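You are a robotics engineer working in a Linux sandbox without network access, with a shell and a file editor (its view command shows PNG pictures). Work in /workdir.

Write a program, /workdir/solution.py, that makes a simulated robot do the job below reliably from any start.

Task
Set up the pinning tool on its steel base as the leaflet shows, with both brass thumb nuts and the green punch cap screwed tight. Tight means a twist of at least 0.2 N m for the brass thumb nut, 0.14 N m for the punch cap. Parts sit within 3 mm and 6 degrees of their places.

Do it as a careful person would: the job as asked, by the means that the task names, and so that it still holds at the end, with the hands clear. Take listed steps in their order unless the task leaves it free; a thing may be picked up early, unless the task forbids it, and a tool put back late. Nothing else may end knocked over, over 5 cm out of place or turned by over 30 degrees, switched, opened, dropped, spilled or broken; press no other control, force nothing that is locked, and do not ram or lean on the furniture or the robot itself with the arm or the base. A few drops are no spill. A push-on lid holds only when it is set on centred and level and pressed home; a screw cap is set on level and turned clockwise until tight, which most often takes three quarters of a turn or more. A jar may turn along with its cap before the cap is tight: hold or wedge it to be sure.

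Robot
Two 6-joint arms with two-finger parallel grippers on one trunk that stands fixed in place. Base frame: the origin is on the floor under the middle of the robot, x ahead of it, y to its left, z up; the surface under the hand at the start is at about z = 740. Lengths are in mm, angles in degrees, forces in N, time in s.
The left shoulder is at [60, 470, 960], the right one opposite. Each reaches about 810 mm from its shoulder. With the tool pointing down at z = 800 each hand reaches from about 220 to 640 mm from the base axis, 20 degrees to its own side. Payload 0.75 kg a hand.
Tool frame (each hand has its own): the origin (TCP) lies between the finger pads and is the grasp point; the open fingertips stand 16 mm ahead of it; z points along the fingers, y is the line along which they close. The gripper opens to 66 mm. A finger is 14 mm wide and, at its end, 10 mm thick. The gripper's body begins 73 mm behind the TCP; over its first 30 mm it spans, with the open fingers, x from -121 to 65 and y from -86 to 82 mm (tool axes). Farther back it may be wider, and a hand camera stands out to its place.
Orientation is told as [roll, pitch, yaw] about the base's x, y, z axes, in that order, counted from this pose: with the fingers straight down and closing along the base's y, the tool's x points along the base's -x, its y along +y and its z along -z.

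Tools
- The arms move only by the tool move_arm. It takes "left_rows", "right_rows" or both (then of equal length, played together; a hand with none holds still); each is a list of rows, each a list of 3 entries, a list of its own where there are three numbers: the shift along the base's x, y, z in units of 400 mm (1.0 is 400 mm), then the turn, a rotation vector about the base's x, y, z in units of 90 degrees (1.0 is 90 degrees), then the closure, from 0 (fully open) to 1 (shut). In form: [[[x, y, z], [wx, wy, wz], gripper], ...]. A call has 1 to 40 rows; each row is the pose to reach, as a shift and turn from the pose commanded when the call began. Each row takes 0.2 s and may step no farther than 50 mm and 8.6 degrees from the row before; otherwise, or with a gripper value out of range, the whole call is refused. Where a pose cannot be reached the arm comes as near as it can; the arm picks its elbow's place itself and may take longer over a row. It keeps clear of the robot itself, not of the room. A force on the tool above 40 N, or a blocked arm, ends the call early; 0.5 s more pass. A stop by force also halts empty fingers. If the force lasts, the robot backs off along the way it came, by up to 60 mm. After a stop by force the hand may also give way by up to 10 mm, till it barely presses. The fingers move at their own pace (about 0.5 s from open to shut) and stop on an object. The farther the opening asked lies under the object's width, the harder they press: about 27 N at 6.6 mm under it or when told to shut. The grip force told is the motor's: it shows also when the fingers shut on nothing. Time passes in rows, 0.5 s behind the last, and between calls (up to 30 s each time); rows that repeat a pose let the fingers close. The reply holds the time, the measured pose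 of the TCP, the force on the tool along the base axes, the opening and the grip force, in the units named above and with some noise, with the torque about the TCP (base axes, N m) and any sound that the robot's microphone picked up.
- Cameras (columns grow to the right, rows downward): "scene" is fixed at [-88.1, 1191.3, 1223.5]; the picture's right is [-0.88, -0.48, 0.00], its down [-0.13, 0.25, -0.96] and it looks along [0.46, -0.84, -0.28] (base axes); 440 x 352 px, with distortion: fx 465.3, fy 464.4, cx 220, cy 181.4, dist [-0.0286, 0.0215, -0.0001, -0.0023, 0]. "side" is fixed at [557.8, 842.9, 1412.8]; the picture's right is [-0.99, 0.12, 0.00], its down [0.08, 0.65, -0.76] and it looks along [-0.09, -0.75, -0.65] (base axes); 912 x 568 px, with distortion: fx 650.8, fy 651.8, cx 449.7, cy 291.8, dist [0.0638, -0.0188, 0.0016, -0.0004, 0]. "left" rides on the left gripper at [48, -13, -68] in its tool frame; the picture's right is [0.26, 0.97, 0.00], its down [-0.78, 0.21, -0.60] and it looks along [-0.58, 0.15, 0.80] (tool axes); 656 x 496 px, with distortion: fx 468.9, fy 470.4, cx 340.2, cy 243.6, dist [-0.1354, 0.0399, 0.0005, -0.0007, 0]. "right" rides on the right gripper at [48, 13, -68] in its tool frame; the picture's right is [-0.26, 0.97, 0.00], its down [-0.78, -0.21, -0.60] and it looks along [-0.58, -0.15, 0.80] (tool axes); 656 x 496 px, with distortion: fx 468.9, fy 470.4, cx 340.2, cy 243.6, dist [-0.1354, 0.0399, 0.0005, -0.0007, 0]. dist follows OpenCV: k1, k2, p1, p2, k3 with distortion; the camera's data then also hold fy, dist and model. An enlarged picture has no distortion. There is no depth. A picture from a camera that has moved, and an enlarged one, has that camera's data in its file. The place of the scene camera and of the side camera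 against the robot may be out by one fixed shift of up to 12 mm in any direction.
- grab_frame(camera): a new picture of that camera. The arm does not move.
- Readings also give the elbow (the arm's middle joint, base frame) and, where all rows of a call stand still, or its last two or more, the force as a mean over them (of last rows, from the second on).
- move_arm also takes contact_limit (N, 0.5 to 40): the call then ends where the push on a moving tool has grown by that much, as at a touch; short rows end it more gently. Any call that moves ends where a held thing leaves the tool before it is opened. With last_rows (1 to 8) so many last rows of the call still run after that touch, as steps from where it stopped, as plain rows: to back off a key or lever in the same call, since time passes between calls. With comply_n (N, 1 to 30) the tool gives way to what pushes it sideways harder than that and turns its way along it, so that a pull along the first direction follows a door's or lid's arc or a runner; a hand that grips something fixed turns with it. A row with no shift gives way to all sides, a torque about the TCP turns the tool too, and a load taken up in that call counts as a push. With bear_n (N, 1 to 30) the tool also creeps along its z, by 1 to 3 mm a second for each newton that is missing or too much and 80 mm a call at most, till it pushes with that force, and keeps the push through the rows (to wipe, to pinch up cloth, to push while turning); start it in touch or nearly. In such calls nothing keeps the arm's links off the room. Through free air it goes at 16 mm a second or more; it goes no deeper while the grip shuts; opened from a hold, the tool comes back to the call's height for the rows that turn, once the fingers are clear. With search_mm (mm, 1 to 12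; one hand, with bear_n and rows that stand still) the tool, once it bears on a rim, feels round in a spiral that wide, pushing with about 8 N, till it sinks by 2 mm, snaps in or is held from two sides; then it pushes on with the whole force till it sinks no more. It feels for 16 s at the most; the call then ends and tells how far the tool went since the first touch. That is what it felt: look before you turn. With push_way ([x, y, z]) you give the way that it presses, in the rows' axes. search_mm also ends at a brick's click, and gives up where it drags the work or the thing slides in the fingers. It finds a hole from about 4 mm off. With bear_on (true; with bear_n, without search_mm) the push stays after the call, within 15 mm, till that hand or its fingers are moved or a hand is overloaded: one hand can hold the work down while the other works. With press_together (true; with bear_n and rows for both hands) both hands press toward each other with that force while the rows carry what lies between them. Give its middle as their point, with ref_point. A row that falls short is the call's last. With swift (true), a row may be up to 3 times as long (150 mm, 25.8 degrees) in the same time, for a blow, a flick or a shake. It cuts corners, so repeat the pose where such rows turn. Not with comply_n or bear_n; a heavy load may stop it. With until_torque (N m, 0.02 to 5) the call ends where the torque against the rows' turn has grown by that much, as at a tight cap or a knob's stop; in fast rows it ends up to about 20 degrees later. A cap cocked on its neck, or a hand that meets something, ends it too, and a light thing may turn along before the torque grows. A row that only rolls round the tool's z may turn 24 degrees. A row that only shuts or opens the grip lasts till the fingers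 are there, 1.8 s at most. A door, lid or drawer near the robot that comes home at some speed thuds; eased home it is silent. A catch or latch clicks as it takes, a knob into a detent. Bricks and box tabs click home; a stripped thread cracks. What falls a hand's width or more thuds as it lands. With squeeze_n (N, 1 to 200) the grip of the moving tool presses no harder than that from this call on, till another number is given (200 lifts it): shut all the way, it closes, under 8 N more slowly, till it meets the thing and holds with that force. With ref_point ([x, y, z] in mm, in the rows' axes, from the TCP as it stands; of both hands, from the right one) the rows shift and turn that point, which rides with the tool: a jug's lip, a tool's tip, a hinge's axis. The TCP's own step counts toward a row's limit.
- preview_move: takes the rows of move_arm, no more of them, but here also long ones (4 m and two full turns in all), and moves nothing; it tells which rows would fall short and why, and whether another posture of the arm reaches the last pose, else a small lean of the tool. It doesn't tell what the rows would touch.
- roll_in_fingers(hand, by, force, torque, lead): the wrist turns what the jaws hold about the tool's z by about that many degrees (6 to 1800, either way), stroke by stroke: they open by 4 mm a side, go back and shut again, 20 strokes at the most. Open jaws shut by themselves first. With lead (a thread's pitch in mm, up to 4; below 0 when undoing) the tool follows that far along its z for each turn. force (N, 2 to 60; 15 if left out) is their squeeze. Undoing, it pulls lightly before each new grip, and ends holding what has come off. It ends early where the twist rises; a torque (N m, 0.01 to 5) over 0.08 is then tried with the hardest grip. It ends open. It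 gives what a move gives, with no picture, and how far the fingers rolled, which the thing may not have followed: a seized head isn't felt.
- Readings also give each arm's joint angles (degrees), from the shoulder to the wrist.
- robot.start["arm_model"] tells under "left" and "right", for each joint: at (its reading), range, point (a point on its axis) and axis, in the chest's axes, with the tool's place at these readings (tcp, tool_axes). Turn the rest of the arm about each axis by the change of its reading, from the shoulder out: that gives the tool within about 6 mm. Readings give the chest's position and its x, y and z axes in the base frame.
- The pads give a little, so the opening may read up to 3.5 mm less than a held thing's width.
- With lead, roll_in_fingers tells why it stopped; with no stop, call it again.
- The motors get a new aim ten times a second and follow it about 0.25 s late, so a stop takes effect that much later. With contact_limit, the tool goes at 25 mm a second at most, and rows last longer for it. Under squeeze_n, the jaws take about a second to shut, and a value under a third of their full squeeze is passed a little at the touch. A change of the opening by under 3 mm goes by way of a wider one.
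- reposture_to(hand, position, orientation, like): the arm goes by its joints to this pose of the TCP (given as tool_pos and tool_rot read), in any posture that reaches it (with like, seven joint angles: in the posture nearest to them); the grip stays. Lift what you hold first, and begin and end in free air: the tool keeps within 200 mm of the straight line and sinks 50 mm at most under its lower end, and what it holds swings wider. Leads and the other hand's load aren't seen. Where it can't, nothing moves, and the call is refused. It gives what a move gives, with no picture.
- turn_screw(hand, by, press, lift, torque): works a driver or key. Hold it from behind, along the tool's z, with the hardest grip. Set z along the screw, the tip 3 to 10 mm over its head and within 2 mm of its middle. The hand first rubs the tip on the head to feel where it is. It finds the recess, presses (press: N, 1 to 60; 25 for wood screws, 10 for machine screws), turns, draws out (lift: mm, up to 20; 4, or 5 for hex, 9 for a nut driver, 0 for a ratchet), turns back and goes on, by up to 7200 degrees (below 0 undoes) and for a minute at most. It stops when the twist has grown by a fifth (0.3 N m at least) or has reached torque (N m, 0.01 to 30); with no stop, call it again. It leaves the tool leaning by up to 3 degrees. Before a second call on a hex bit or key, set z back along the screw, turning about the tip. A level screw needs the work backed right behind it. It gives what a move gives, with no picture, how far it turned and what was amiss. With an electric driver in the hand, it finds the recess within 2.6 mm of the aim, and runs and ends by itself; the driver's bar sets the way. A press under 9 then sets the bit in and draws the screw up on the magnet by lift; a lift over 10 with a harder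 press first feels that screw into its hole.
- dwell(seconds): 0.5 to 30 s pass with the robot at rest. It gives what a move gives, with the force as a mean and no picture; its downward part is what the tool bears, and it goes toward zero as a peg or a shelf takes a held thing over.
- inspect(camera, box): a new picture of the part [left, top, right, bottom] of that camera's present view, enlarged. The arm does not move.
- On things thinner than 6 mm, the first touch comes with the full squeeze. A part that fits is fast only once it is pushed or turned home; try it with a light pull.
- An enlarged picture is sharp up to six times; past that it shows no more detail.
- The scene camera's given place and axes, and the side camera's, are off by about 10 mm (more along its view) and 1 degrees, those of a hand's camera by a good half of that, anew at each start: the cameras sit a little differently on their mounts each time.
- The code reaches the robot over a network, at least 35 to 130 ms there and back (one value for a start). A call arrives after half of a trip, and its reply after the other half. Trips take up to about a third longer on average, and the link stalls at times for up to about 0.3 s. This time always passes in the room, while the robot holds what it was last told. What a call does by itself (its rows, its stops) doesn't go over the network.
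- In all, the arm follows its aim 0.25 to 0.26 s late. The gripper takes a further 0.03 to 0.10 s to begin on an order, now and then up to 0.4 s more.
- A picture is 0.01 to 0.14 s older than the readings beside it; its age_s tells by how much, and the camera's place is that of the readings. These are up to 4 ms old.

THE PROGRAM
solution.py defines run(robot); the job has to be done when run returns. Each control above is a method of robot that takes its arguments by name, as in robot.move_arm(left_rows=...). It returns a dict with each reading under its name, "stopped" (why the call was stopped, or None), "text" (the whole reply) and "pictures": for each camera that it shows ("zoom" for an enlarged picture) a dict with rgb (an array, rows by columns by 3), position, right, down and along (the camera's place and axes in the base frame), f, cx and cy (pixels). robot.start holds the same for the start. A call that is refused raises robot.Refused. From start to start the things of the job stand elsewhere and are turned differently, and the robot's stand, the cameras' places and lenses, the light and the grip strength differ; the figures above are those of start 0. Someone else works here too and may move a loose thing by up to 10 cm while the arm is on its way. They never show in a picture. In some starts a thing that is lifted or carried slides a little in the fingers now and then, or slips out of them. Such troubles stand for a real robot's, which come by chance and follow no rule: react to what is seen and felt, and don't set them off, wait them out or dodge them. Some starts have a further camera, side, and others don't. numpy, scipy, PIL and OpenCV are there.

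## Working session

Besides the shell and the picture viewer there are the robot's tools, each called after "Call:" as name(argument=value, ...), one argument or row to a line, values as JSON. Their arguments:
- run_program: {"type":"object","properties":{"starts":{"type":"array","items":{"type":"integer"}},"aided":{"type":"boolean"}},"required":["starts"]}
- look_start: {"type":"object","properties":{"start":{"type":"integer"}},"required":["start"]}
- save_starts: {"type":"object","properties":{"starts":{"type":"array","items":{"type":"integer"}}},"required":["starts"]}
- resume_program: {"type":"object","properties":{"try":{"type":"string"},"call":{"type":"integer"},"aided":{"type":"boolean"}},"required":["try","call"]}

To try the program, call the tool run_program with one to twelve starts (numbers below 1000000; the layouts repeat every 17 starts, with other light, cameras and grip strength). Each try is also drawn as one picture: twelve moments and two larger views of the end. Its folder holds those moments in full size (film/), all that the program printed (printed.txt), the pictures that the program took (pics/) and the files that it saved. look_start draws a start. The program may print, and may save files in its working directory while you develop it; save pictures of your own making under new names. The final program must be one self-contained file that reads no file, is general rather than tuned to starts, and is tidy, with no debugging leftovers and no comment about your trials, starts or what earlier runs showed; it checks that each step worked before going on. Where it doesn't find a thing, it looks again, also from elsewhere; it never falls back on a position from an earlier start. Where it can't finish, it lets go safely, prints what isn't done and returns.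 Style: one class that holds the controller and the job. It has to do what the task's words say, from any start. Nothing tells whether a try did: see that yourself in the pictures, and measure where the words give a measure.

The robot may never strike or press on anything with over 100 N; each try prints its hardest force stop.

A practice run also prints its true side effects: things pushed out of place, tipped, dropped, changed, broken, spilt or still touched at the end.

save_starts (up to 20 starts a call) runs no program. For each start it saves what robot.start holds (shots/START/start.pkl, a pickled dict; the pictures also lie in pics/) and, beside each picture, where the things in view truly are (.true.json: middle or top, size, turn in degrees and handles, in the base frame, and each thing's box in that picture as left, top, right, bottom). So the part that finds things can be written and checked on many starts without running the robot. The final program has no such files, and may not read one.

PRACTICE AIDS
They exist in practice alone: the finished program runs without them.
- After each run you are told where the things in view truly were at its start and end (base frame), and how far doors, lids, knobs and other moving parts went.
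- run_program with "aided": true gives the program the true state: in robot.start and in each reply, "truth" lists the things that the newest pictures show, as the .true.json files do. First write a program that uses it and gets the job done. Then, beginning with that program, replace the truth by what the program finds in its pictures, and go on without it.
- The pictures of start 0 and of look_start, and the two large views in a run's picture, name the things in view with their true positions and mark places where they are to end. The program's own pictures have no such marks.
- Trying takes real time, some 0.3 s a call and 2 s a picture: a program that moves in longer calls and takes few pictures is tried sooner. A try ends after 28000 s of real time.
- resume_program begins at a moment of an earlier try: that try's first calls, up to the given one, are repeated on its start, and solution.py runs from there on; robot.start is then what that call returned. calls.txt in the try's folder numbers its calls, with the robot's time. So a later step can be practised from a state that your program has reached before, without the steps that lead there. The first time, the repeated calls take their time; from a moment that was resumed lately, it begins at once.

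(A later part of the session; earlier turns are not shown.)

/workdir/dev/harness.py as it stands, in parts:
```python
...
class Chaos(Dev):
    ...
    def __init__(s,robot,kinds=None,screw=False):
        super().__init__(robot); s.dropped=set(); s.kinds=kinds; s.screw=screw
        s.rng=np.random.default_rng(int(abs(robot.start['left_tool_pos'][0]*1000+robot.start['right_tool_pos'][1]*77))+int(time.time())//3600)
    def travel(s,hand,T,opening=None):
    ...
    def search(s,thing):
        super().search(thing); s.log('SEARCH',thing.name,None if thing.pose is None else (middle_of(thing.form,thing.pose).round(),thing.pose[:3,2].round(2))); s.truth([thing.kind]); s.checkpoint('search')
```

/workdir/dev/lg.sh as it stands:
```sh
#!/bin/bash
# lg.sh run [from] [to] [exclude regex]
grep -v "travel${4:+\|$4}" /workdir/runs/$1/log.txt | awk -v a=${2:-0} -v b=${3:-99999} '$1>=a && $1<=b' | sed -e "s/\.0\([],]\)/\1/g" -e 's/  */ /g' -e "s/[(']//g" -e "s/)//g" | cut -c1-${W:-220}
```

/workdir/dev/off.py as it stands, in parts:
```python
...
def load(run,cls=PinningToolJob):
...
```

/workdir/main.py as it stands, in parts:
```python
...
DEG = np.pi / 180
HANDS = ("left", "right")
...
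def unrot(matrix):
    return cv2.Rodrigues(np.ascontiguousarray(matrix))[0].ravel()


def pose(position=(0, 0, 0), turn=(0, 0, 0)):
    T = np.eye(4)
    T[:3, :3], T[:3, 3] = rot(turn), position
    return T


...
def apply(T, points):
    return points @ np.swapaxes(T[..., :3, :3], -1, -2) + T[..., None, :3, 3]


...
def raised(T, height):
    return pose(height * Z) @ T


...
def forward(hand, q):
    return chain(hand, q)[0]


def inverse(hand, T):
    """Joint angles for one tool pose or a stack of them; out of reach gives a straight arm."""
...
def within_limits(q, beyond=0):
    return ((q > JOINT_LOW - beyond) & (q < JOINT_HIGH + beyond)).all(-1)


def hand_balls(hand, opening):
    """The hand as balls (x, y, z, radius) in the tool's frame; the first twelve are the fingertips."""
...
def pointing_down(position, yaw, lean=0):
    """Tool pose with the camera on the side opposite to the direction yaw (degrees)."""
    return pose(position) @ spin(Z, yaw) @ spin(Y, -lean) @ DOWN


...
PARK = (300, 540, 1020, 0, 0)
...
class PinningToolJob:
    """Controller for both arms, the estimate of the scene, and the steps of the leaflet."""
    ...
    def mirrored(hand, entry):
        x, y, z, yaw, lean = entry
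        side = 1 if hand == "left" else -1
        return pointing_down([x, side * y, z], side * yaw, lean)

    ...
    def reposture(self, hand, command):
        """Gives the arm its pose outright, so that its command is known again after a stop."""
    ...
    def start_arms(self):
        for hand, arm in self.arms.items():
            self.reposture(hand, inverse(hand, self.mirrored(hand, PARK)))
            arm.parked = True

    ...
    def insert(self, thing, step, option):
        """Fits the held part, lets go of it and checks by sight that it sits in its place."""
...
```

```bash
cd /workdir/dev; W=200 ./lg.sh 022_start0 302 314 "CHECK" | cut -c1-170; python3 jt.py 022_start0 304 314; python3 jt.py 022_start2 430 438; cat jt.py
```

```text
302 gripped nest 58.30 58
305 look {nest: 0.82, bush: 0.84, punch: 0.39}
308 steer 2 1.56
311 steer 2 1.05
312 look {base: 0.79, nest: 0.8, bush: 0.85, clamp 2: 0.76, punch: 0.34}
312 align 0 [ 0.86 -0.79] 0.91
313 align 1 [-0.7 -0.16] 0.46
313 seat [468.75 96.75 760.21] part [-0.16 0.73 14.15 -1.31 0.12 3.25]
314 lower 0 6.26 [-0.12 -0.94] [-0.1, 0.5, 0]
304 l 20 q [-34.8  40.   82.6 -29.3  44.6  76.7] q-aim [ 0.07 -0.32  0.44  0.36 -0.06 -3.66] cmd-q [ 0.29 -0.42 -0.5  -0.43 -0.12  6.96] b [ 0.1 -0.1 -0.1 -0.  -0.1  3. ] e [-0.6  2.3  0.4] z 809.7 F [-0.1, -0.1, -0.3] w 58.0
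306 l 2 q [-34.8  41.7  81.8 -29.3  44.3  74.6] q-aim [ 0.13  0.24 -0.42  0.23  0.33 -2.98] cmd-q [-0.34 -0.89 -0.66 -0.41 -0.49  6.28] b [ 0.1 -0.  -0.2 -0.1 -0.1  3. ] e [ 1.4  0.6 -0.5] z 798.3 F [-2.0, 1.4, -0.7] w 58.0
307 l 1 q [-34.9  41.7  81.8 -29.3  44.4  74.2] q-aim [ 0.1   0.14 -0.22  0.05  0.01 -3.33] cmd-q [-0.36 -2.16  0.16 -0.46 -0.5   6.63] b [ 0.  -0.1 -0.1 -0.2 -0.2  3. ] e [ 1.4  0.3 -0.3] z 798.5 F [2.3, -1.5, -1.1] w 58.0
308 l 1 q [-35.   41.7  82.1 -29.2  44.   74.2] q-aim [-0.04  0.11  0.1   0.05 -0.33 -3.33] cmd-q [-0.24 -2.17 -0.09 -0.51 -0.17  6.63] b [-0.  -0.2 -0.  -0.2 -0.2  3. ] e [ 0.1  0.  -1.5] z 797.3 F [2.4, -1.4, -2.1] w 58.0
309 l 5 q [-34.9  42.1  82.7 -30.2  43.1  75. ] q-aim [ 0.03 -0.38  0.4  -0.08  0.04 -3.45] cmd-q [ 0.26 -0.41 -0.42 -0.2  -0.2   6.75] b [ 0.  -0.2 -0.1 -0.2 -0.1  3. ] e [-1.1  0.8  1.6] z 791.4 F [-0.2, -0.7, -0.1] w 58.0
310 l 1 q [-35.   42.2  82.6 -30.2  43.1  74.9] q-aim [-0.02 -0.25  0.28  0.02 -0.06 -3.57] cmd-q [ 0.28 -0.43 -1.32 -0.21 -0.14  6.87] b [ 0.  -0.1 -0.2 -0.2 -0.1  3. ] e [-0.7  0.4  0.9] z 790.7 F [-2.4, 1.8, 0.6] w 58.0
311 l 1 q [-34.9  42.4  82.4 -30.3  43.2  75. ] q-aim [ 0.06 -0.09 -0.01 -0.11  0.14 -3.38] cmd-q [ 0.22 -0.51 -1.11 -0.11 -0.28  6.68] b [ 0.  -0.  -0.3 -0.2 -0.1  3. ] e [0.1 0.1 1. ] z 790.8 F [-2.9, 2.3, -0.2] w 58.0
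313 l 1 q [-35.   42.4  82.2 -29.9  43.1  74.7] q-aim [ 0.01  0.21 -0.36  0.37  0.25 -0.28] cmd-q [-0.3  -0.59 -0.95 -0.54 -0.44  7.  ] b [-0.   0.  -0.3 -0.2 -0.1  3. ] e [ 0.8  0.1 -0.6] z 790.5 F [-2.2, 1.7, -0.8] w 58.0
314 l 5 q [-35.1  43.   82.1 -30.3  42.7  72.4] q-aim [-0.1   0.05 -0.26 -0.38  0.23 -2.84] cmd-q [-0.2  -0.71  0.19 -0.16 -0.53  6.14] b [-0.  -0.1 -0.1 -0.3 -0.2  3. ] e [-0.4 -2.1  1.1] z 786.3 F [-0.1, 0.5, 0.0] w 58.0
430 l 10 q [ -0.6  56.7  54.5 -34.8  59.1 -95.1] q-aim [ 0.04 -0.52  0.87 -0.16 -0.61  0.35] cmd-q [ 0.19 -0.18 -1.01  0.07  0.43 -0.19] b [-0.1  0.  -0.2 -0.  -0.1 -0.1] e [-0.5  0.6  1.1] z 797.8 F [0.7, 0.4, 0.5] w 26.0
432 l 4 q [  -4.2   62.1   49.3  -28.9   57.3 -103.6] q-aim [-0.14 -0.28  0.45 -0.23 -0.32 -0.03] cmd-q [-0.2  -0.29 -1.76  0.31  0.31 -0.51] b [-0.1  0.2 -0.4  0.   0.1 -0.2] e [-0.5 -1.8  0.9] z 762.4 F [-5.2, 0.5, 1.0] w 26.0
433 l 1 q [  -4.    62.4   48.7  -28.8   57.6 -103.7] q-aim [-0.06  0.17 -0.45  0.17  0.3  -0.09] cmd-q [ 0.32 -0.65 -0.99  0.14  0.02 -0.43] b [-0.   0.3 -0.6  0.1  0.2 -0.2] e [ 0.5 -0.5  0.4] z 761.9 F [-4.6, -0.7, 1.5] w 26.0
435 l 2 q [  -3.5   62.7   49.6  -31.6   55.8 -101.2] q-aim [ 0.32 -0.44 -0.96  0.51  1.06 -0.53] cmd-q [-0.04 -0.1   0.55 -0.53 -1.05  0.62] b [-0.   0.2 -0.4  0.   0.1 -0.2] e [3.3 3.4 9. ] z 758.6 F [-4.4, 1.4, 10.0] w 25.2
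436 l 1 q [  -3.4   62.5   50.   -32.    55.1 -101. ] q-aim [ 0.52 -0.59 -0.42 -0.35  0.36  0.12] cmd-q [-0.9   0.18  0.3  -0.18 -0.67  0.49] b [-0.1  0.4 -0.1 -0.1 -0.2 -0.1] e [4.3 4.2 9.1] z 758.7 F [-2.6, 3.6, 13.9] w 26.7
437 l 6 q [  -3.5   62.4   50.2  -32.    55.2 -101. ] q-aim [ 0.51 -0.68 -0.26 -0.4   0.4   0.16] cmd-q [-0.08 -0.96 -0.73 -0.07 -0.29 -0.09] b [-0.1  0.4 -0.1 -0.1 -0.2 -0.1] e [3.7 3.9 9.3] z 758.9 F [-2.4, 1.1, 1.2] w 25.8
438 l 4 q [  -3.5   59.9   50.3  -30.9   57.5 -103.2] q-aim [ 0.    0.69 -0.27  0.23 -0.1  -0.47] cmd-q [-0.08 -2.4   0.14 -0.29 -0.1   0.11] b [-0.1  0.4 -0.1 -0.1 -0.2 -0.1] e [-0.5  0.8 -6.2] z 782.8 F [6.0, -0.3, -1.6] w 25.8
from off import *
L=readlog('/workdir/runs/'+sys.argv[1])
for d in L:
    c=d.get('ctl')
    if c and int(sys.argv[2])<=d['n']<=int(sys.argv[3]):
        h=c['hand']; e=forward(h,c['q'])[:3,3]-forward(h,c['aim'])[:3,3]
        print(d['n'],h[0],len(d['kw'][h+'_rows']),'q',np.degrees(c['q']).round(1),'q-aim',np.degrees(c['q']-c['aim']).round(2),'cmd-q',np.degrees(c['command']-c['q']).round(2),'b',np.degrees(c['bias']).round(1),'e',e.round(1),'z',d[h+'_tool_pos'][2],'F',d[h+'_ft_force'],'w',d[h+'_width'])
```

```bash
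cd /workdir; grep -h "out of reach" runs/02[0-2]_start*/log.txt | sed -e 's/^[0-9]* //; s/row [0-9]*//g; s/[0-9.]* mm and [0-9.]* degrees//' | sort | uniq -c | sort -rn | cut -c1-220 | head; grep -c "out of reach" runs/02[0-2]_start*/log.txt | grep -v ":0"; grep "out of reach" runs/022_start0/log.txt | cut -c1-200 | head -5; python3 -c "
import cv2
a=cv2.imread('start0/pics/000_scene.png'); b=cv2.imread('start0/pics/000_side.png'); a=cv2.resize(a,None,fx=568/352,fy=568/352); cv2.imwrite('/tmp/m.png',cv2.hconcat([a[:568],b]))"
```

```text
     16 TEXT ["left hand out of reach, approached as far as the arm can:  (: the arm would meet the robot's body; short by )"]
     11 TROUBLE the pillar 1 is out of reach
      6 TROUBLE the punch is out of reach
runs/020_start0/log.txt:6
runs/021_start14/log.txt:5
runs/021_start8/log.txt:6
runs/022_start0/log.txt:1
runs/022_start4/log.txt:1
runs/022_start6/log.txt:7
runs/022_start8/log.txt:7
97 TEXT ["left hand out of reach, approached as far as the arm can: row 9 (row 9: the arm would meet the robot's body; short by 0.0 mm and 3.0 degrees)"]
```

View /tmp/m.png

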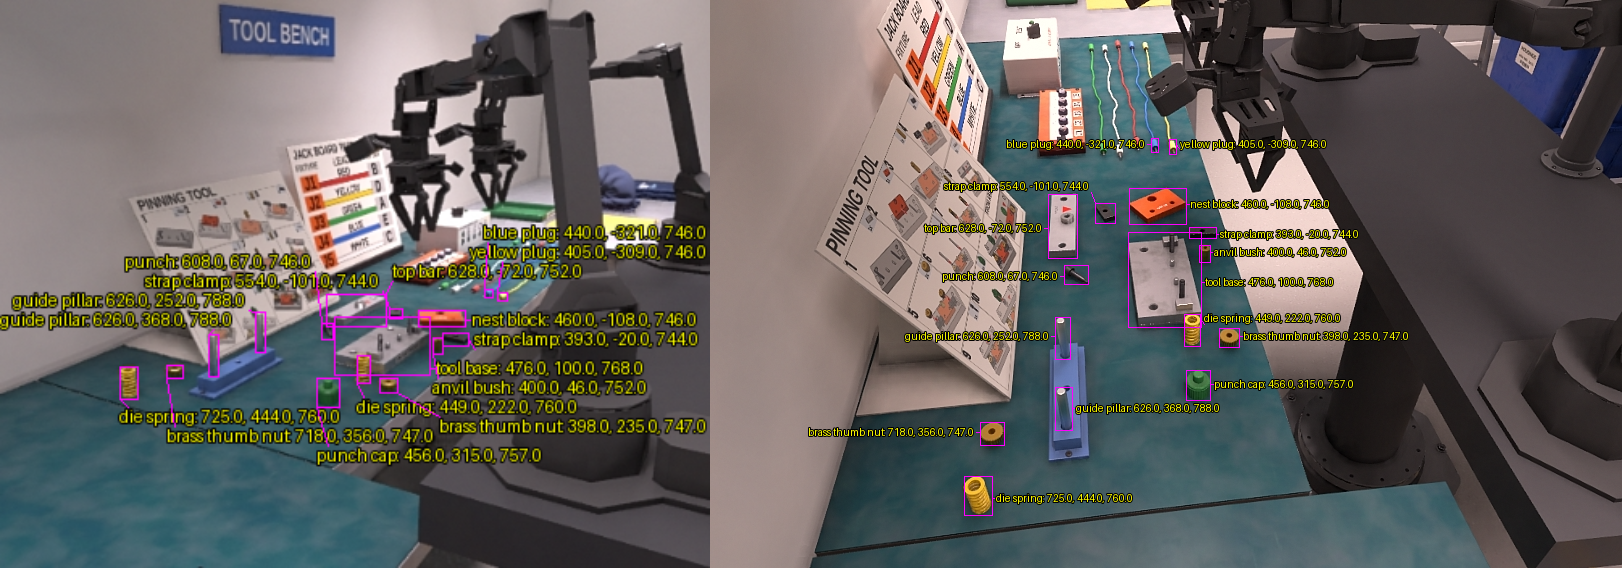

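```bash
cd /workdir/dev; python3 jt.py 022_start0 95 99; grep "out of reach" ../runs/022_start4/log.txt | cut -c1-200; python3 jt.py 022_start8 289 292;  python3 jt.py 022_start6 461 464
```

```text
95 l 9 q [-12.   -4.2 157.    3.4  26.8 -22.9] q-aim [ 0.09  0.2   0.26  0.21  0.17 -0.04] cmd-q [ 0.1   0.31 -0.39 -0.16 -0.12  0.09] b [-0.1  0.3 -0.4 -0.   0.1 -0.3] e [-3.1  1.3 -1.3] z 797.0 F [0.7, -0.2, 0.8] w 66.0
97 l 10 q [ -9.6  -5.8 158.    3.2  26.6  33. ] q-aim [-0.35 -0.12 -0.39  0.    0.21 -6.97] cmd-q [ 0.52 -0.71  0.19 -0.02 -0.21  7.03] b [-0.1  0.2 -0.5 -0.1  0.1 -0.2] e [ 2.6 -1.5  1.3] z 799.5 F [0.9, -1.1, -2.5] w 66.0
99 l 10 q [ 15.1 -20.5 118.9   3.1  80.3  14.7] q-aim [-0.31 -0.28  0.33 -0.09 -0.45 -4.89] cmd-q [ 0.58 -0.7  -1.53  0.07  0.51  6.43] b [-0.   0.2 -0.4 -0.1 -0.   1.8] e [ 0.4 -1.6 -0.5] z 1018.9 F [-0.1, -0.7, -0.6] w 66.0
195 TEXT ["left hand out of reach, approached as far as the arm can: row 1 (row 1: the arm would meet the robot's body; short by 4.0 mm and 0.0 degrees)"]
289 l 4 q [-64.   25.7 115.   26.2  28.2 111.6] q-aim [ 0.06 -0.03  0.2   0.37 -0.55 -0.19] cmd-q [ 0.25 -0.32 -1.16 -0.41  0.42  0.48] b [ 0.  -0.  -0.2  0.  -0.  -0. ] e [ 0.5 -0.4 -0.2] z 782.0 F [-1.5, 1.7, 0.3] w 41.1
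291 l 2 q [-64.   26.1 114.5  25.5  28.5 112.6] q-aim [-1.7  -2.77  2.24  5.99 -0.68 -7.55] cmd-q [ 1.99  2.42 -3.25 -6.14  0.84  7.89] b [ 0.  -0.  -0.3 -0.1  0.1  0. ] e [-4.2 -0.6 14.2] z 781.2 F [-2.4, 1.5, 0.9] w 41.1
292 l 1 q [-64.   26.2 114.3  25.5  28.7 112.4] q-aim [-1.84 -2.56  1.76  6.06  0.18 -7.74] cmd-q [ 2.63  3.05 -3.44 -8.01  0.65 10.35] b [ 0.5  0.8 -0.9 -1.9  0.3  2.3] e [-4.1 -0.8 14.1] z 781.2 F [-1.2, 1.5, 0.7] w 41.1
461 l 19 q [ 31.3   5.5 148.6 -25.7  41.  -35.7] q-aim [-0.04  0.69 -0.16 -0.25 -0.22  0.37] cmd-q [ 0.43 -0.65  0.23  0.13  0.21  0.01] b [ 0.1 -0.2 -0.2 -0.1 -0.   0.1] e [ 0.3 -0.3 -2. ] z 796.0 F [0.6, 0.0, 1.3] w 26.2
463 l 4 q [ 31.3   5.8 148.6 -26.   40.6 -35.5] q-aim [ 2.25 -6.79 -0.8   5.94  7.59 -5.4 ] cmd-q [-2.41  6.61  0.97 -5.99 -7.53  5.66] b [ 0.1 -0.4 -0.2  0.   0.1 -0. ] e [-2.7  7.3 28. ] z 794.5 F [0.7, 0.1, 1.4] w 26.2
464 l 1 q [ 31.3   5.9 148.7 -26.1  40.5 -35.5] q-aim [ 2.29 -6.76 -0.76  5.88  7.51 -5.39] cmd-q [-3.12  8.62  1.17 -7.71 -9.73  7.28] b [-0.5  1.6  0.  -1.8 -2.2  1.6] e [-2.8  7.3 27.8] z 794.3 F [0.3, 1.0, 1.0] w 26.2
```

```bash
cd /workdir; cat > solution.py <<'EOF'
import sys; sys.path.insert(0,'/workdir/dev')
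from harness import *
def run(robot):
    job=PinningToolJob(robot); job.start_arms(); rng=np.random.default_rng(int(robot.start['left_tool_pos'][0]*10)); out=[]
    for hand in HANDS:
        job.reposture(hand,inverse(hand,job.mirrored(hand,(430,300,960,-20,0))))
        O=forward(hand,job.arms[hand].command); side=1 if hand=='left' else -1; n=0
        while n<(230 if hand=='left' else 70):
            y=side*rng.uniform(-60,560); z=rng.uniform(745,860) if rng.random()<.8 else rng.uniform(745,760); yaw=rng.uniform(-180,180); lean=rng.uniform(-35,45)
            xs=np.arange(400,170,-6.5); P=np.array([pointing_down([x,y,z],yaw,lean) for x in xs])
            ok=within_limits(inverse(hand,P),2*DEG)
            if not ok[:22].all(): continue
            P=[raised(P[0],60)]+list(P[:np.argmin(np.r_[ok,False])])
            rows=[[((T[:3,3]-O[:3,3])/400).tolist(),(unrot(T[:3,:3]@O[:3,:3].T)/(90*DEG)).tolist(),0.5] for T in P]
            try: r=robot.preview_move(**{hand+'_rows':rows})
            except robot.Refused as e: r={'text':'REF '+str(e)}
            out.append((hand,np.array(P),r['text'])); n+=1
        job.reposture(hand,inverse(hand,job.mirrored(hand,PARK)))
    pickle.dump(out,open('probe.pkl','wb'))
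EOF
echo
```

```text
(no output)
```

Call:
run_program(
  starts=[0,8],
  aided=true,
)

```text
start 0: the program ran to its end; ended at 47 s after 306 calls; force stops 0; side effects: none; picture: runs/023_start0/film.png
truly, at the start (base frame, mm): tool base middle [476.0, 100.0, 768.0], turned -90.0 degrees; nest block middle [460.0, -108.0, 746.0], turned -151.0 degrees; anvil bush middle [400.0, 46.0, 752.0], turned 151.0 degrees; strap clamp middle [554.0, -101.0, 744.0], turned 108.0 degrees; guide pillar middle [626.0, 368.0, 788.0], turned -90.0 degrees; die spring middle [725.0, 444.0, 760.0], turned 57.0 degrees; strap clamp middle [393.0, -20.0, 744.0], turned -4.0 degrees; guide pillar middle [626.0, 252.0, 788.0], turned -90.0 degrees; die spring middle [449.0, 222.0, 760.0], turned 41.0 degrees; top bar middle [628.0, -72.0, 752.0], turned -92.0 degrees; punch middle [608.0, 67.0, 746.0], turned 46.0 degrees; brass thumb nut middle [718.0, 356.0, 747.0], turned -101.0 degrees; brass thumb nut middle [398.0, 235.0, 747.0], turned 66.0 degrees; punch cap middle [456.0, 315.0, 757.0], turned 75.0 degrees; yellow plug middle [405.0, -309.0, 746.0], turned 0.0 degrees; blue plug middle [440.0, -321.0, 746.0], turned 0.0 degrees
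truly, at the end (base frame, mm): tool base middle [476.0, 100.0, 768.0], turned -90.0 degrees; nest block middle [460.0, -108.0, 746.0], turned -151.0 degrees; anvil bush middle [400.0, 46.0, 752.0], turned 151.0 degrees; strap clamp middle [554.0, -101.0, 744.0], turned 108.0 degrees; guide pillar middle [626.0, 368.0, 788.0], turned -90.0 degrees; die spring middle [725.0, 444.0, 760.0], turned 57.0 degrees; strap clamp middle [393.0, -20.0, 744.0], turned -4.0 degrees; guide pillar middle [626.0, 252.0, 788.0], turned -90.0 degrees; die spring middle [449.0, 222.0, 760.0], turned 41.0 degrees; top bar middle [628.0, -72.0, 752.0], turned -92.0 degrees; punch middle [608.0, 67.0, 746.0], turned 46.0 degrees; brass thumb nut middle [718.0, 356.0, 747.0], turned -101.0 degrees; brass thumb nut middle [398.0, 235.0, 747.0], turned 66.0 degrees; punch cap middle [456.0, 315.0, 757.0], turned 75.0 degrees; jack board middle [335.0, 735.0, 748.0], turned -98.0 degrees; yellow plug middle [405.0, -309.0, 746.0], turned 0.0 degrees

start 8: the program ran to its end; ended at 38 s after 306 calls; force stops 0; side effects: none; picture: runs/023_start8/film.png
truly, at the start (base frame, mm): tool base middle [386.0, 78.0, 768.0], turned -18.0 degrees; nest block middle [339.0, -87.0, 746.0], turned 57.0 degrees; anvil bush middle [379.0, 206.0, 752.0], turned 51.0 degrees; strap clamp middle [526.0, 61.0, 744.0], turned -180.0 degrees; guide pillar middle [526.0, 368.0, 788.0], turned -90.0 degrees; die spring middle [410.0, 345.0, 760.0], turned -32.0 degrees; strap clamp middle [380.0, -189.0, 744.0], turned -124.0 degrees; guide pillar middle [526.0, 252.0, 788.0], turned -90.0 degrees; die spring middle [463.0, 336.0, 760.0], turned 147.0 degrees; top bar middle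 [496.0, -184.0, 752.0], turned -108.0 degrees; punch middle [337.0, 337.0, 746.0], turned -82.0 degrees; brass thumb nut middle [307.0, 195.0, 747.0], turned -157.0 degrees; brass thumb nut middle [438.0, 226.0, 747.0], turned -74.0 degrees; punch cap middle [378.0, 268.0, 757.0], turned 179.0 degrees; yellow plug middle [305.0, -309.0, 746.0], turned 0.0 degrees; blue plug middle [340.0, -321.0, 746.0], turned 0.0 degrees
truly, at the end (base frame, mm): tool base middle [386.0, 78.0, 768.0], turned -18.0 degrees; nest block middle [339.0, -87.0, 746.0], turned 57.0 degrees; anvil bush middle [379.0, 206.0, 752.0], turned 51.0 degrees; strap clamp middle [526.0, 61.0, 744.0], turned -180.0 degrees; guide pillar middle [526.0, 368.0, 788.0], turned -90.0 degrees; die spring middle [410.0, 345.0, 760.0], turned -32.0 degrees; strap clamp middle [380.0, -189.0, 744.0], turned -124.0 degrees; guide pillar middle [526.0, 252.0, 788.0], turned -90.0 degrees; die spring middle [463.0, 336.0, 760.0], turned 147.0 degrees; top bar middle [496.0, -184.0, 752.0], turned -108.0 degrees; punch middle [337.0, 337.0, 746.0], turned -82.0 degrees; brass thumb nut middle [307.0, 195.0, 747.0], turned -157.0 degrees; brass thumb nut middle [438.0, 226.0, 747.0], turned -74.0 degrees; punch cap middle [378.0, 268.0, 757.0], turned 179.0 degrees; jack board middle [235.0, 735.0, 748.0], turned -98.0 degrees; red plug middle [375.0, -333.0, 746.0], turned 0.0 degrees
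```

```bash
cd /workdir; python3 - <<'EOF'
import pickle,re,collections
for s in (0,8):
    out=pickle.load(open(f'runs/023_start{s}/probe.pkl','rb'))
    print(collections.Counter('body' in o[2] for o in out))
for o in out[:6]: print(len(o[1]),o[2][:500].replace('\n',' | '))
EOF
```

```text
Counter({True: 276, False: 24})
Counter({True: 278, False: 22})
37 left hand would fall short: row 18, 19, 20, 21, 22, 23, 24, 25, 26, 27, 28, 29, 30, 31, 32, 33, 34, 35, 36, 37 (row 18: the arm would meet the robot's body; short by 5.0 mm and 0.0 degrees; no clear posture reaches the last pose from here)
37 left hand would fall short: row 35, 36, 37 (row 35: the arm would meet the robot's body; short by 7.0 mm and 0.0 degrees; no clear posture reaches the last pose from here)
37 left hand would fall short: row 31, 32, 33, 34, 35, 36, 37 (row 31: the arm would meet the robot's body; short by 8.0 mm and 0.0 degrees; no clear posture reaches the last pose from here)
35 left hand would fall short: row 27, 28, 29, 30, 31, 32, 33, 34, 35 (row 27: the arm would meet the robot's body; short by 7.0 mm and 0.0 degrees; no clear posture reaches the last pose from here)
37 left hand would fall short: row 24, 25, 26, 27, 28, 29, 30, 31, 32, 33, 34, 35, 36, 37 (row 24: the arm would meet the robot's body; short by 5.0 mm and 0.0 degrees; no clear posture reaches the last pose from here)
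37 left hand would fall short: row 35, 36, 37 (row 35: the arm would meet the robot's body; short by 4.0 mm and 0.0 degrees; no clear posture reaches the last pose from here; it does with the tool turned by [13.0, 24.0, -12.0] degrees about the base axes)
```

```bash
cd /workdir/dev; cat > z3.py <<'EOF'
from off import *
import re
from scipy.optimize import least_squares
B=[]
for s in (0,8):
    for hand,P,txt in pickle.load(open(f'../runs/023_start{s}/probe.pkl','rb')):
        m=re.search(r"\(row (\d+): the arm would meet the robot's body; short by ([\d.]+) mm",txt)
        if m and int(m[1])>2:
            T=pose([min(float(m[2]),7),0,0])@P[int(m[1])-1]; B.append((hand,T,s))
print(len(B))
H=np.array([apply(T,hand_balls(h,33)[:,:3]) for h,T,s in B]); R=hand_balls('left',33)[:,3]
def gaps(p,H):
    x0,z0,rb,zb=p
    dx,dz=H[...,0]-x0,H[...,2]-z0
    deck=np.hypot(np.maximum(dx,0),np.maximum(dz,0))+np.minimum(np.maximum(dx,dz),0)
    dr,dz=np.hypot(H[...,0]-60,np.abs(H[...,1])-470)-rb,H[...,2]-zb
    base=np.hypot(np.maximum(dr,0),np.maximum(dz,0))+np.minimum(np.maximum(dr,dz),0)
    return np.minimum(deck,base)-R
r=least_squares(lambda p:gaps(p,H).min(1),[190,830,100,950],loss='soft_l1',f_scale=3); print(r.x); G=gaps(r.x,H); g=G.min(1); print(np.percentile(g,[0,5,25,50,75,95,100]))
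import collections
for k,c in collections.Counter(G.argmin(1)).most_common(14): print(k,c,hand_balls('left',33)[k],np.percentile(g[G.argmin(1)==k],[0,50,100]))
for i in np.argsort(-g)[:14]: h,T,s=B[i]; print(h,s,g[i].round(),T[:3,3].round(),np.degrees(inverse(h,T)).round(),T[:3,0],T[:3,2])
pickle.dump(B,open('/tmp/B.pkl','wb'))
EOF
python3 z3.py
```

```text
554
[185.58 828.25 102.88 904.57]
[-17.71 -12.93  -6.33  -0.14   5.44  10.92  15.79]
34 61 [ 17. -70. -89.  18.] [-17.42  -4.04  10.26]
39 51 [ 17.  70. -89.  18.] [-13.13  -4.7   14.59]
33 49 [-24.  70. -89.  18.] [-17.42  -5.12  10.69]
28 48 [-24. -70. -89.  18.] [-17.71  -4.58   6.93]
42 45 [ -95.    0. -118.   30.] [-13.77  -3.03   9.46]
40 32 [ 51. -13. -85.  19.] [-17.46  -6.76   4.77]
20 27 [-13.  -33.5 -40.   14. ] [-6.49  4.44 11.14]
23 26 [ 13.   33.5 -40.   14. ] [-8.    4.32 10.88]
0 25 [ -2.5 -21.5  10.    5. ] [-13.52   3.92  15.61]
2 24 [  2.5 -21.5  10.    5. ] [-12.97   4.95  15.79]
3 22 [ 2.5 21.5 10.   5. ] [-12.72   7.09  13.1 ]
1 20 [-2.5 21.5 10.   5. ] [-2.29  7.77 13.08]
22 18 [ 13.  -33.5 -40.   14. ] [-9.88  4.75  8.84]
21 15 [-13.   33.5 -40.   14. ] [-8.87  3.9   9.11]
left 8 16.0 [209. 514. 859.] [ 34.  -2. 142. -14.  68. 162.] [ 0.42  0.75 -0.51] [-0.25 -0.45 -0.86]
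left 8 16.0 [186. 356. 859.] [-57. -17. 152.  16.  52.  57.] [0.55 0.8  0.23] [ 0.13  0.19 -0.97]
right 8 15.0 [ 216. -391.  858.] [   6.  -19.  155.   25.   48. -112.] [ 0.18 -0.93 -0.32] [-0.06  0.31 -0.95]
right 0 14.0 [ 222. -255.  850.] [ 56.   8. 125.  -4.  61. 169.] [ 0.35  0.9  -0.25] [-0.09 -0.24 -0.97]
right 0 13.0 [ 222. -272.  849.] [ 53.  -0. 135.  -3.  49. 149.] [ 0.07  0.99 -0.08] [-0.01 -0.08 -1.  ]
right 8 13.0 [ 221. -145.  850.] [ 63.  13. 117.   1.  48. -20.] [-0.13 -0.99 -0.04] [ 0.01  0.04 -1.  ]
left 8 13.0 [222. 360. 848.] [ -41.   -1.  140.    8.   59. -163.] [ 0.42 -0.85 -0.31] [-0.14  0.28 -0.95]
left 0 13.0 [218. 269. 851.] [-40. -13. 155. -46.  22.  77.] [-0.22  0.86 -0.45] [ 0.11 -0.44 -0.89]
left 8 13.0 [238. 227. 822.] [-45.   2. 147. -54.  17. -97.] [ 0.18 -0.89  0.43] [ 0.09 -0.42 -0.9 ]
right 8 12.0 [ 237. -152.  810.] [ 62.  22. 111.  -2.  53. -14.] [-0.22 -0.97  0.12] [-0.03 -0.11 -0.99]
left 0 12.0 [221. -34. 848.] [ -67.   34.   84.  -19.   51. -121.] [-0.4  -0.85  0.33] [-0.14 -0.3  -0.94]
right 8 12.0 [ 202. -475.  855.] [ -13.   -6.  146.    8.   65. -167.] [ 0.78 -0.47 -0.42] [-0.36  0.22 -0.91]
left 8 12.0 [238. 101. 814.] [ -63.   21.  113.   -4.   37. -161.] [ 0.19 -0.97  0.16] [ 0.03 -0.16 -0.99]
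left 8 12.0 [228. 438. 852.] [ -26.  -19.  155.   18.   46. -106.] [-0.37 -0.9  -0.22] [ 0.08  0.2  -0.98]
```

```bash
cd /workdir/dev; cat >> z3.py <<'EOF'
print('----')
for w in (33,66):
  for st in (0,8):
    Bs=[b for b in B if b[2]==st]; H=np.array([apply(T,hand_balls(h,w)[:,:3]) for h,T,s in Bs])
    r=least_squares(lambda p:gaps(p,H).min(1),[190,830,100,900],loss='soft_l1',f_scale=3); g=gaps(r.x,H).min(1); print(w,st,r.x,np.percentile(g,[0,5,25,50,75,95,100]))
EOF
python3 z3.py | sed -n '/----/,$p'; python3 - <<'EOF'
import pickle
for s in (0,1,2,8):
    try: d=pickle.load(open(f'/workdir/shots/{s}/start.pkl','rb')); print(s,d['chest position'],d['left_elbow'],d['left_tool_pos'])
    except Exception as e: print(e)
EOF
```

```text
----
33 0 [184.85 829.52 102.39 901.95] [-16.99 -12.45  -6.96  -0.32   5.96  10.23  14.09]
33 8 [185.7  827.93 103.27 906.88] [-17.59 -13.15  -6.27  -0.04   4.92  11.    16.08]
66 0 [174.19 836.86 103.92 896.22] [-12.58  -6.19  -2.36  -0.09   2.71   5.87   9.54]
66 8 [175.65 833.03 103.11 901.94] [-14.6   -6.31  -2.74   0.14   2.95   6.09  10.75]
0 [0.0, -0.0, 960.0] [170.1, 367.6, 1228.0] [381.2, 169.2, 986.2]
1 [-0.1, -0.1, 959.9] [141.2, 367.4, 1236.8] [325.1, 138.8, 1057.2]
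2 [-0.2, -0.1, 960.1] [173.7, 305.4, 1189.7] [346.4, 65.5, 991.1]
8 [0.0, -0.0, 959.9] [151.7, 385.3, 1238.5] [372.5, 189.0, 1023.3]
```

```bash
cd /workdir/dev; cat >> z3.py <<'EOF'
print('====')
for q,w in (([-64,26.1,114.5,25.5,28.5,112.6],41),([31.3,5.8,148.6,-26,40.6,-35.5],26),([-9.6,-5.8,158,3.2,26.6,33],66)):
    T=forward('left',np.radians(q)); print([(round(g.min(),1),g.argmin()) for ww in (w,66) for g in [gaps([175,835,103,900],apply(T,hand_balls('left',ww)[:,:3]))]])
H=np.array([apply(T,hand_balls(h,66)[:,:3]) for h,T,s in B]); G=gaps([175,835,103,900],H); g=G.min(1)
for k,c in collections.Counter(G.argmin(1)).most_common(16): print(k,c,hand_balls('left',66)[k],np.percentile(g[G.argmin(1)==k],[0,50,100]))
EOF
python3 z3.py | sed -n '/====/,$p'
```

```text
====
[(np.float64(-0.3), np.int64(42)), (np.float64(-0.3), np.int64(42))]
[(np.float64(8.8), np.int64(39)), (np.float64(4.7), np.int64(23))]
[(np.float64(-2.8), np.int64(22)), (np.float64(-2.8), np.int64(22))]
34 56 [ 17. -70. -89.  18.] [-14.49  -2.54   7.47]
28 47 [-24. -70. -89.  18.] [-9.59 -2.47  7.55]
39 46 [ 17.  70. -89.  18.] [-6.71 -0.14 10.51]
33 45 [-24.  70. -89.  18.] [-12.23  -2.17   8.01]
42 43 [ -95.    0. -118.   30.] [-8.34  0.04  9.26]
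40 35 [ 51. -13. -85.  19.] [-7.32 -3.57  4.65]
23 26 [ 13.  50. -40.  14.] [-9.6   0.64  5.34]
20 25 [-13. -50. -40.  14.] [-4.83  1.89  5.56]
22 24 [ 13. -50. -40.  14.] [-4.75  1.15  6.05]
3 22 [ 2.5 38.  10.   5. ] [-5.36  4.43  6.86]
0 20 [ -2.5 -38.   10.    5. ] [-7.53  4.8   6.96]
15 17 [  8.  43. -13.   8.] [-5.32 -1.91  4.66]
2 14 [  2.5 -38.   10.    5. ] [-5.17  4.34  8.78]
21 14 [-13.  50. -40.  14.] [-4.86  0.68  5.17]
8 11 [ -6. -39.  -3.   6.] [-2.72  0.76  5.29]
1 11 [-2.5 38.  10.   5. ] [0.91 4.39 7.32]
```

```bash
cd /workdir/dev; grep -v "align\|lower\|TRUTH\|CHECK\|steer" ../runs/022_start4/log.txt | awk '$1>=136 && $1<=200' | cut -c1-150; grep "^3[5-9] " ../runs/022_start0/log.txt | grep -v "TRUTH\|doubted" | cut -c1-150
```

```text
136 confirm bush [392.76 279.06 746.33] [392.23 278.75 746.94] [ 0.92 -0.38  0.  ] 0.82 0.99 2
136 SEARCH bush (array([392., 279., 747.]), array([ 0.92, -0.38,  0.  ]))
136 plan bush left 17.19 True [-30.05  30.07 110.91   1.44  39.08  -8.21]
136 travel left [400.08 275.49 807.47] 0 0 14.66
138 look {'rack': (0.85), 'bush': (0.79), 'punch': (0.74)}
140 look {'rack': (0.76), 'bush': (0.78)}
144 gripped bush 14.60 16
145 travel left [307.29 275.81 782.39] 0 0 0.01
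147 look {'bush': (0.79)}
153 plan bush left 17.11 False [-36.4   35.57 105.85  -1.7   66.56  -5.21]
153 travel left [331.19 262.91 803.01] 0 0 3.00
155 look {'bush': (0.68), 'nut 2': (0.75)}
158 look {'bush': (0.75)}
164 gripped bush 14.50 16
165 travel left [370.93  -7.49 819.  ] 170 100 -17.27
165 TROUBLE no clear way for the left hand
167 travel left [309.33 275.42 784.3 ] 0 0 2.05
169 look {'bush': (0.88)}
176 plan bush left 17.14 False [-36.51  35.56 106.11  -1.77  66.37  -5.23]
176 travel left [329.97 262.85 802.93] 0 0 3.60
178 look {'bush': (0.7), 'nut 2': (0.79)}
180 look {'bush': (0.77)}
182 gripped bush 14.50 16
183 travel left [348.15  -9.3  819.71] 25 0 2.00
185 look {'rack': (0.77), 'nest': (0.86), 'bush': (0.87), 'nut 1': (0.55), 'pillar 1': (0.9), 'pillar 2': (0.83), 'spring 1': (0.46), 'bar': (0.76), '
189 look {'rack': (0.69), 'base': (0.68), 'nest': (0.74), 'bush': (0.88), 'nut 1': (0.54), 'pillar 1': (0.94), 'pillar 2': (0.93), 'spring 1': (0.63)}
189 seat [358.9   -5.24 759.15] part [-0.24  0.52 15.87  0.02  0.37 -0.04]
195 TEXT ["left hand out of reach, approached as far as the arm can: row 1 (row 1: the arm would meet the robot's body; short by 4.0 mm and 0.0 degree
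196 seated bush [-0.85 16.4   2.05]
199 look {'rack': (0.78), 'base': (0.63), 'nest': (0.89), 'bush': (0.78), 'nut 1': (0.61), 'pillar 1': (0.91), 'pillar 2': (0.85), 'spring 1': (0.48),
199 placed bush True 0.88 -0.17 0.21
199 plan clamp 1 right 4.93 False [ 43.92  50.49  70.78 -20.91  48.57  72.02]
199 travel left [ 300.  540. 1020.] 0 0 3.29
200 travel right [ 488.69 -115.42  805.41] 0 0 29.72
35 mount 0.95
35 find bar [621.22 -73.93] 0.84 0.96 6
35 find rack [620.41 307.05] 0.81 0.95 5
35 find spring [721.41 440.95] 0.96 1.00 2
35 find spring [444.88 219.74] 0.93 1.00 6
35 find clamp [386.91 -22.1 ] 0.85 0.95 6
35 find clamp [ 547.77 -103.45] 0.85 0.95 6
35 find bush [394.69  43.6 ] 0.84 0.85 6
35 find nut [713.54 352.49] 0.79 0.98 2
35 find nut [393.76 232.3 ] 0.78 0.69 6
35 find cap [451.83 312.84] 0.69 0.93 5
35 find punch [586.15  79.01] 0.59 0.90 6
35 survey [] [array([ 0.86,  0.16, -0.32, -3.22,  1.13, -3.33]), array([-0.14,  0.23, -0.38, -0.69,  2.54, -1.11])]
35 CHECKPOINT survey t 60.10 cpu 25.38 MB 302
35 travel right [ 300. -540. 1020.] 0 0 183.75
36 travel left [546.57  88.71 856.17] 0 0 53.22
38 confirm punch [614.01  49.55 746.11] [603.77  63.37 746.04] [ 0.71 -0.69  0.12] 0.75 0.98 1
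38 travel left [539.84  93.2  864.91] 0 0 57.11
```

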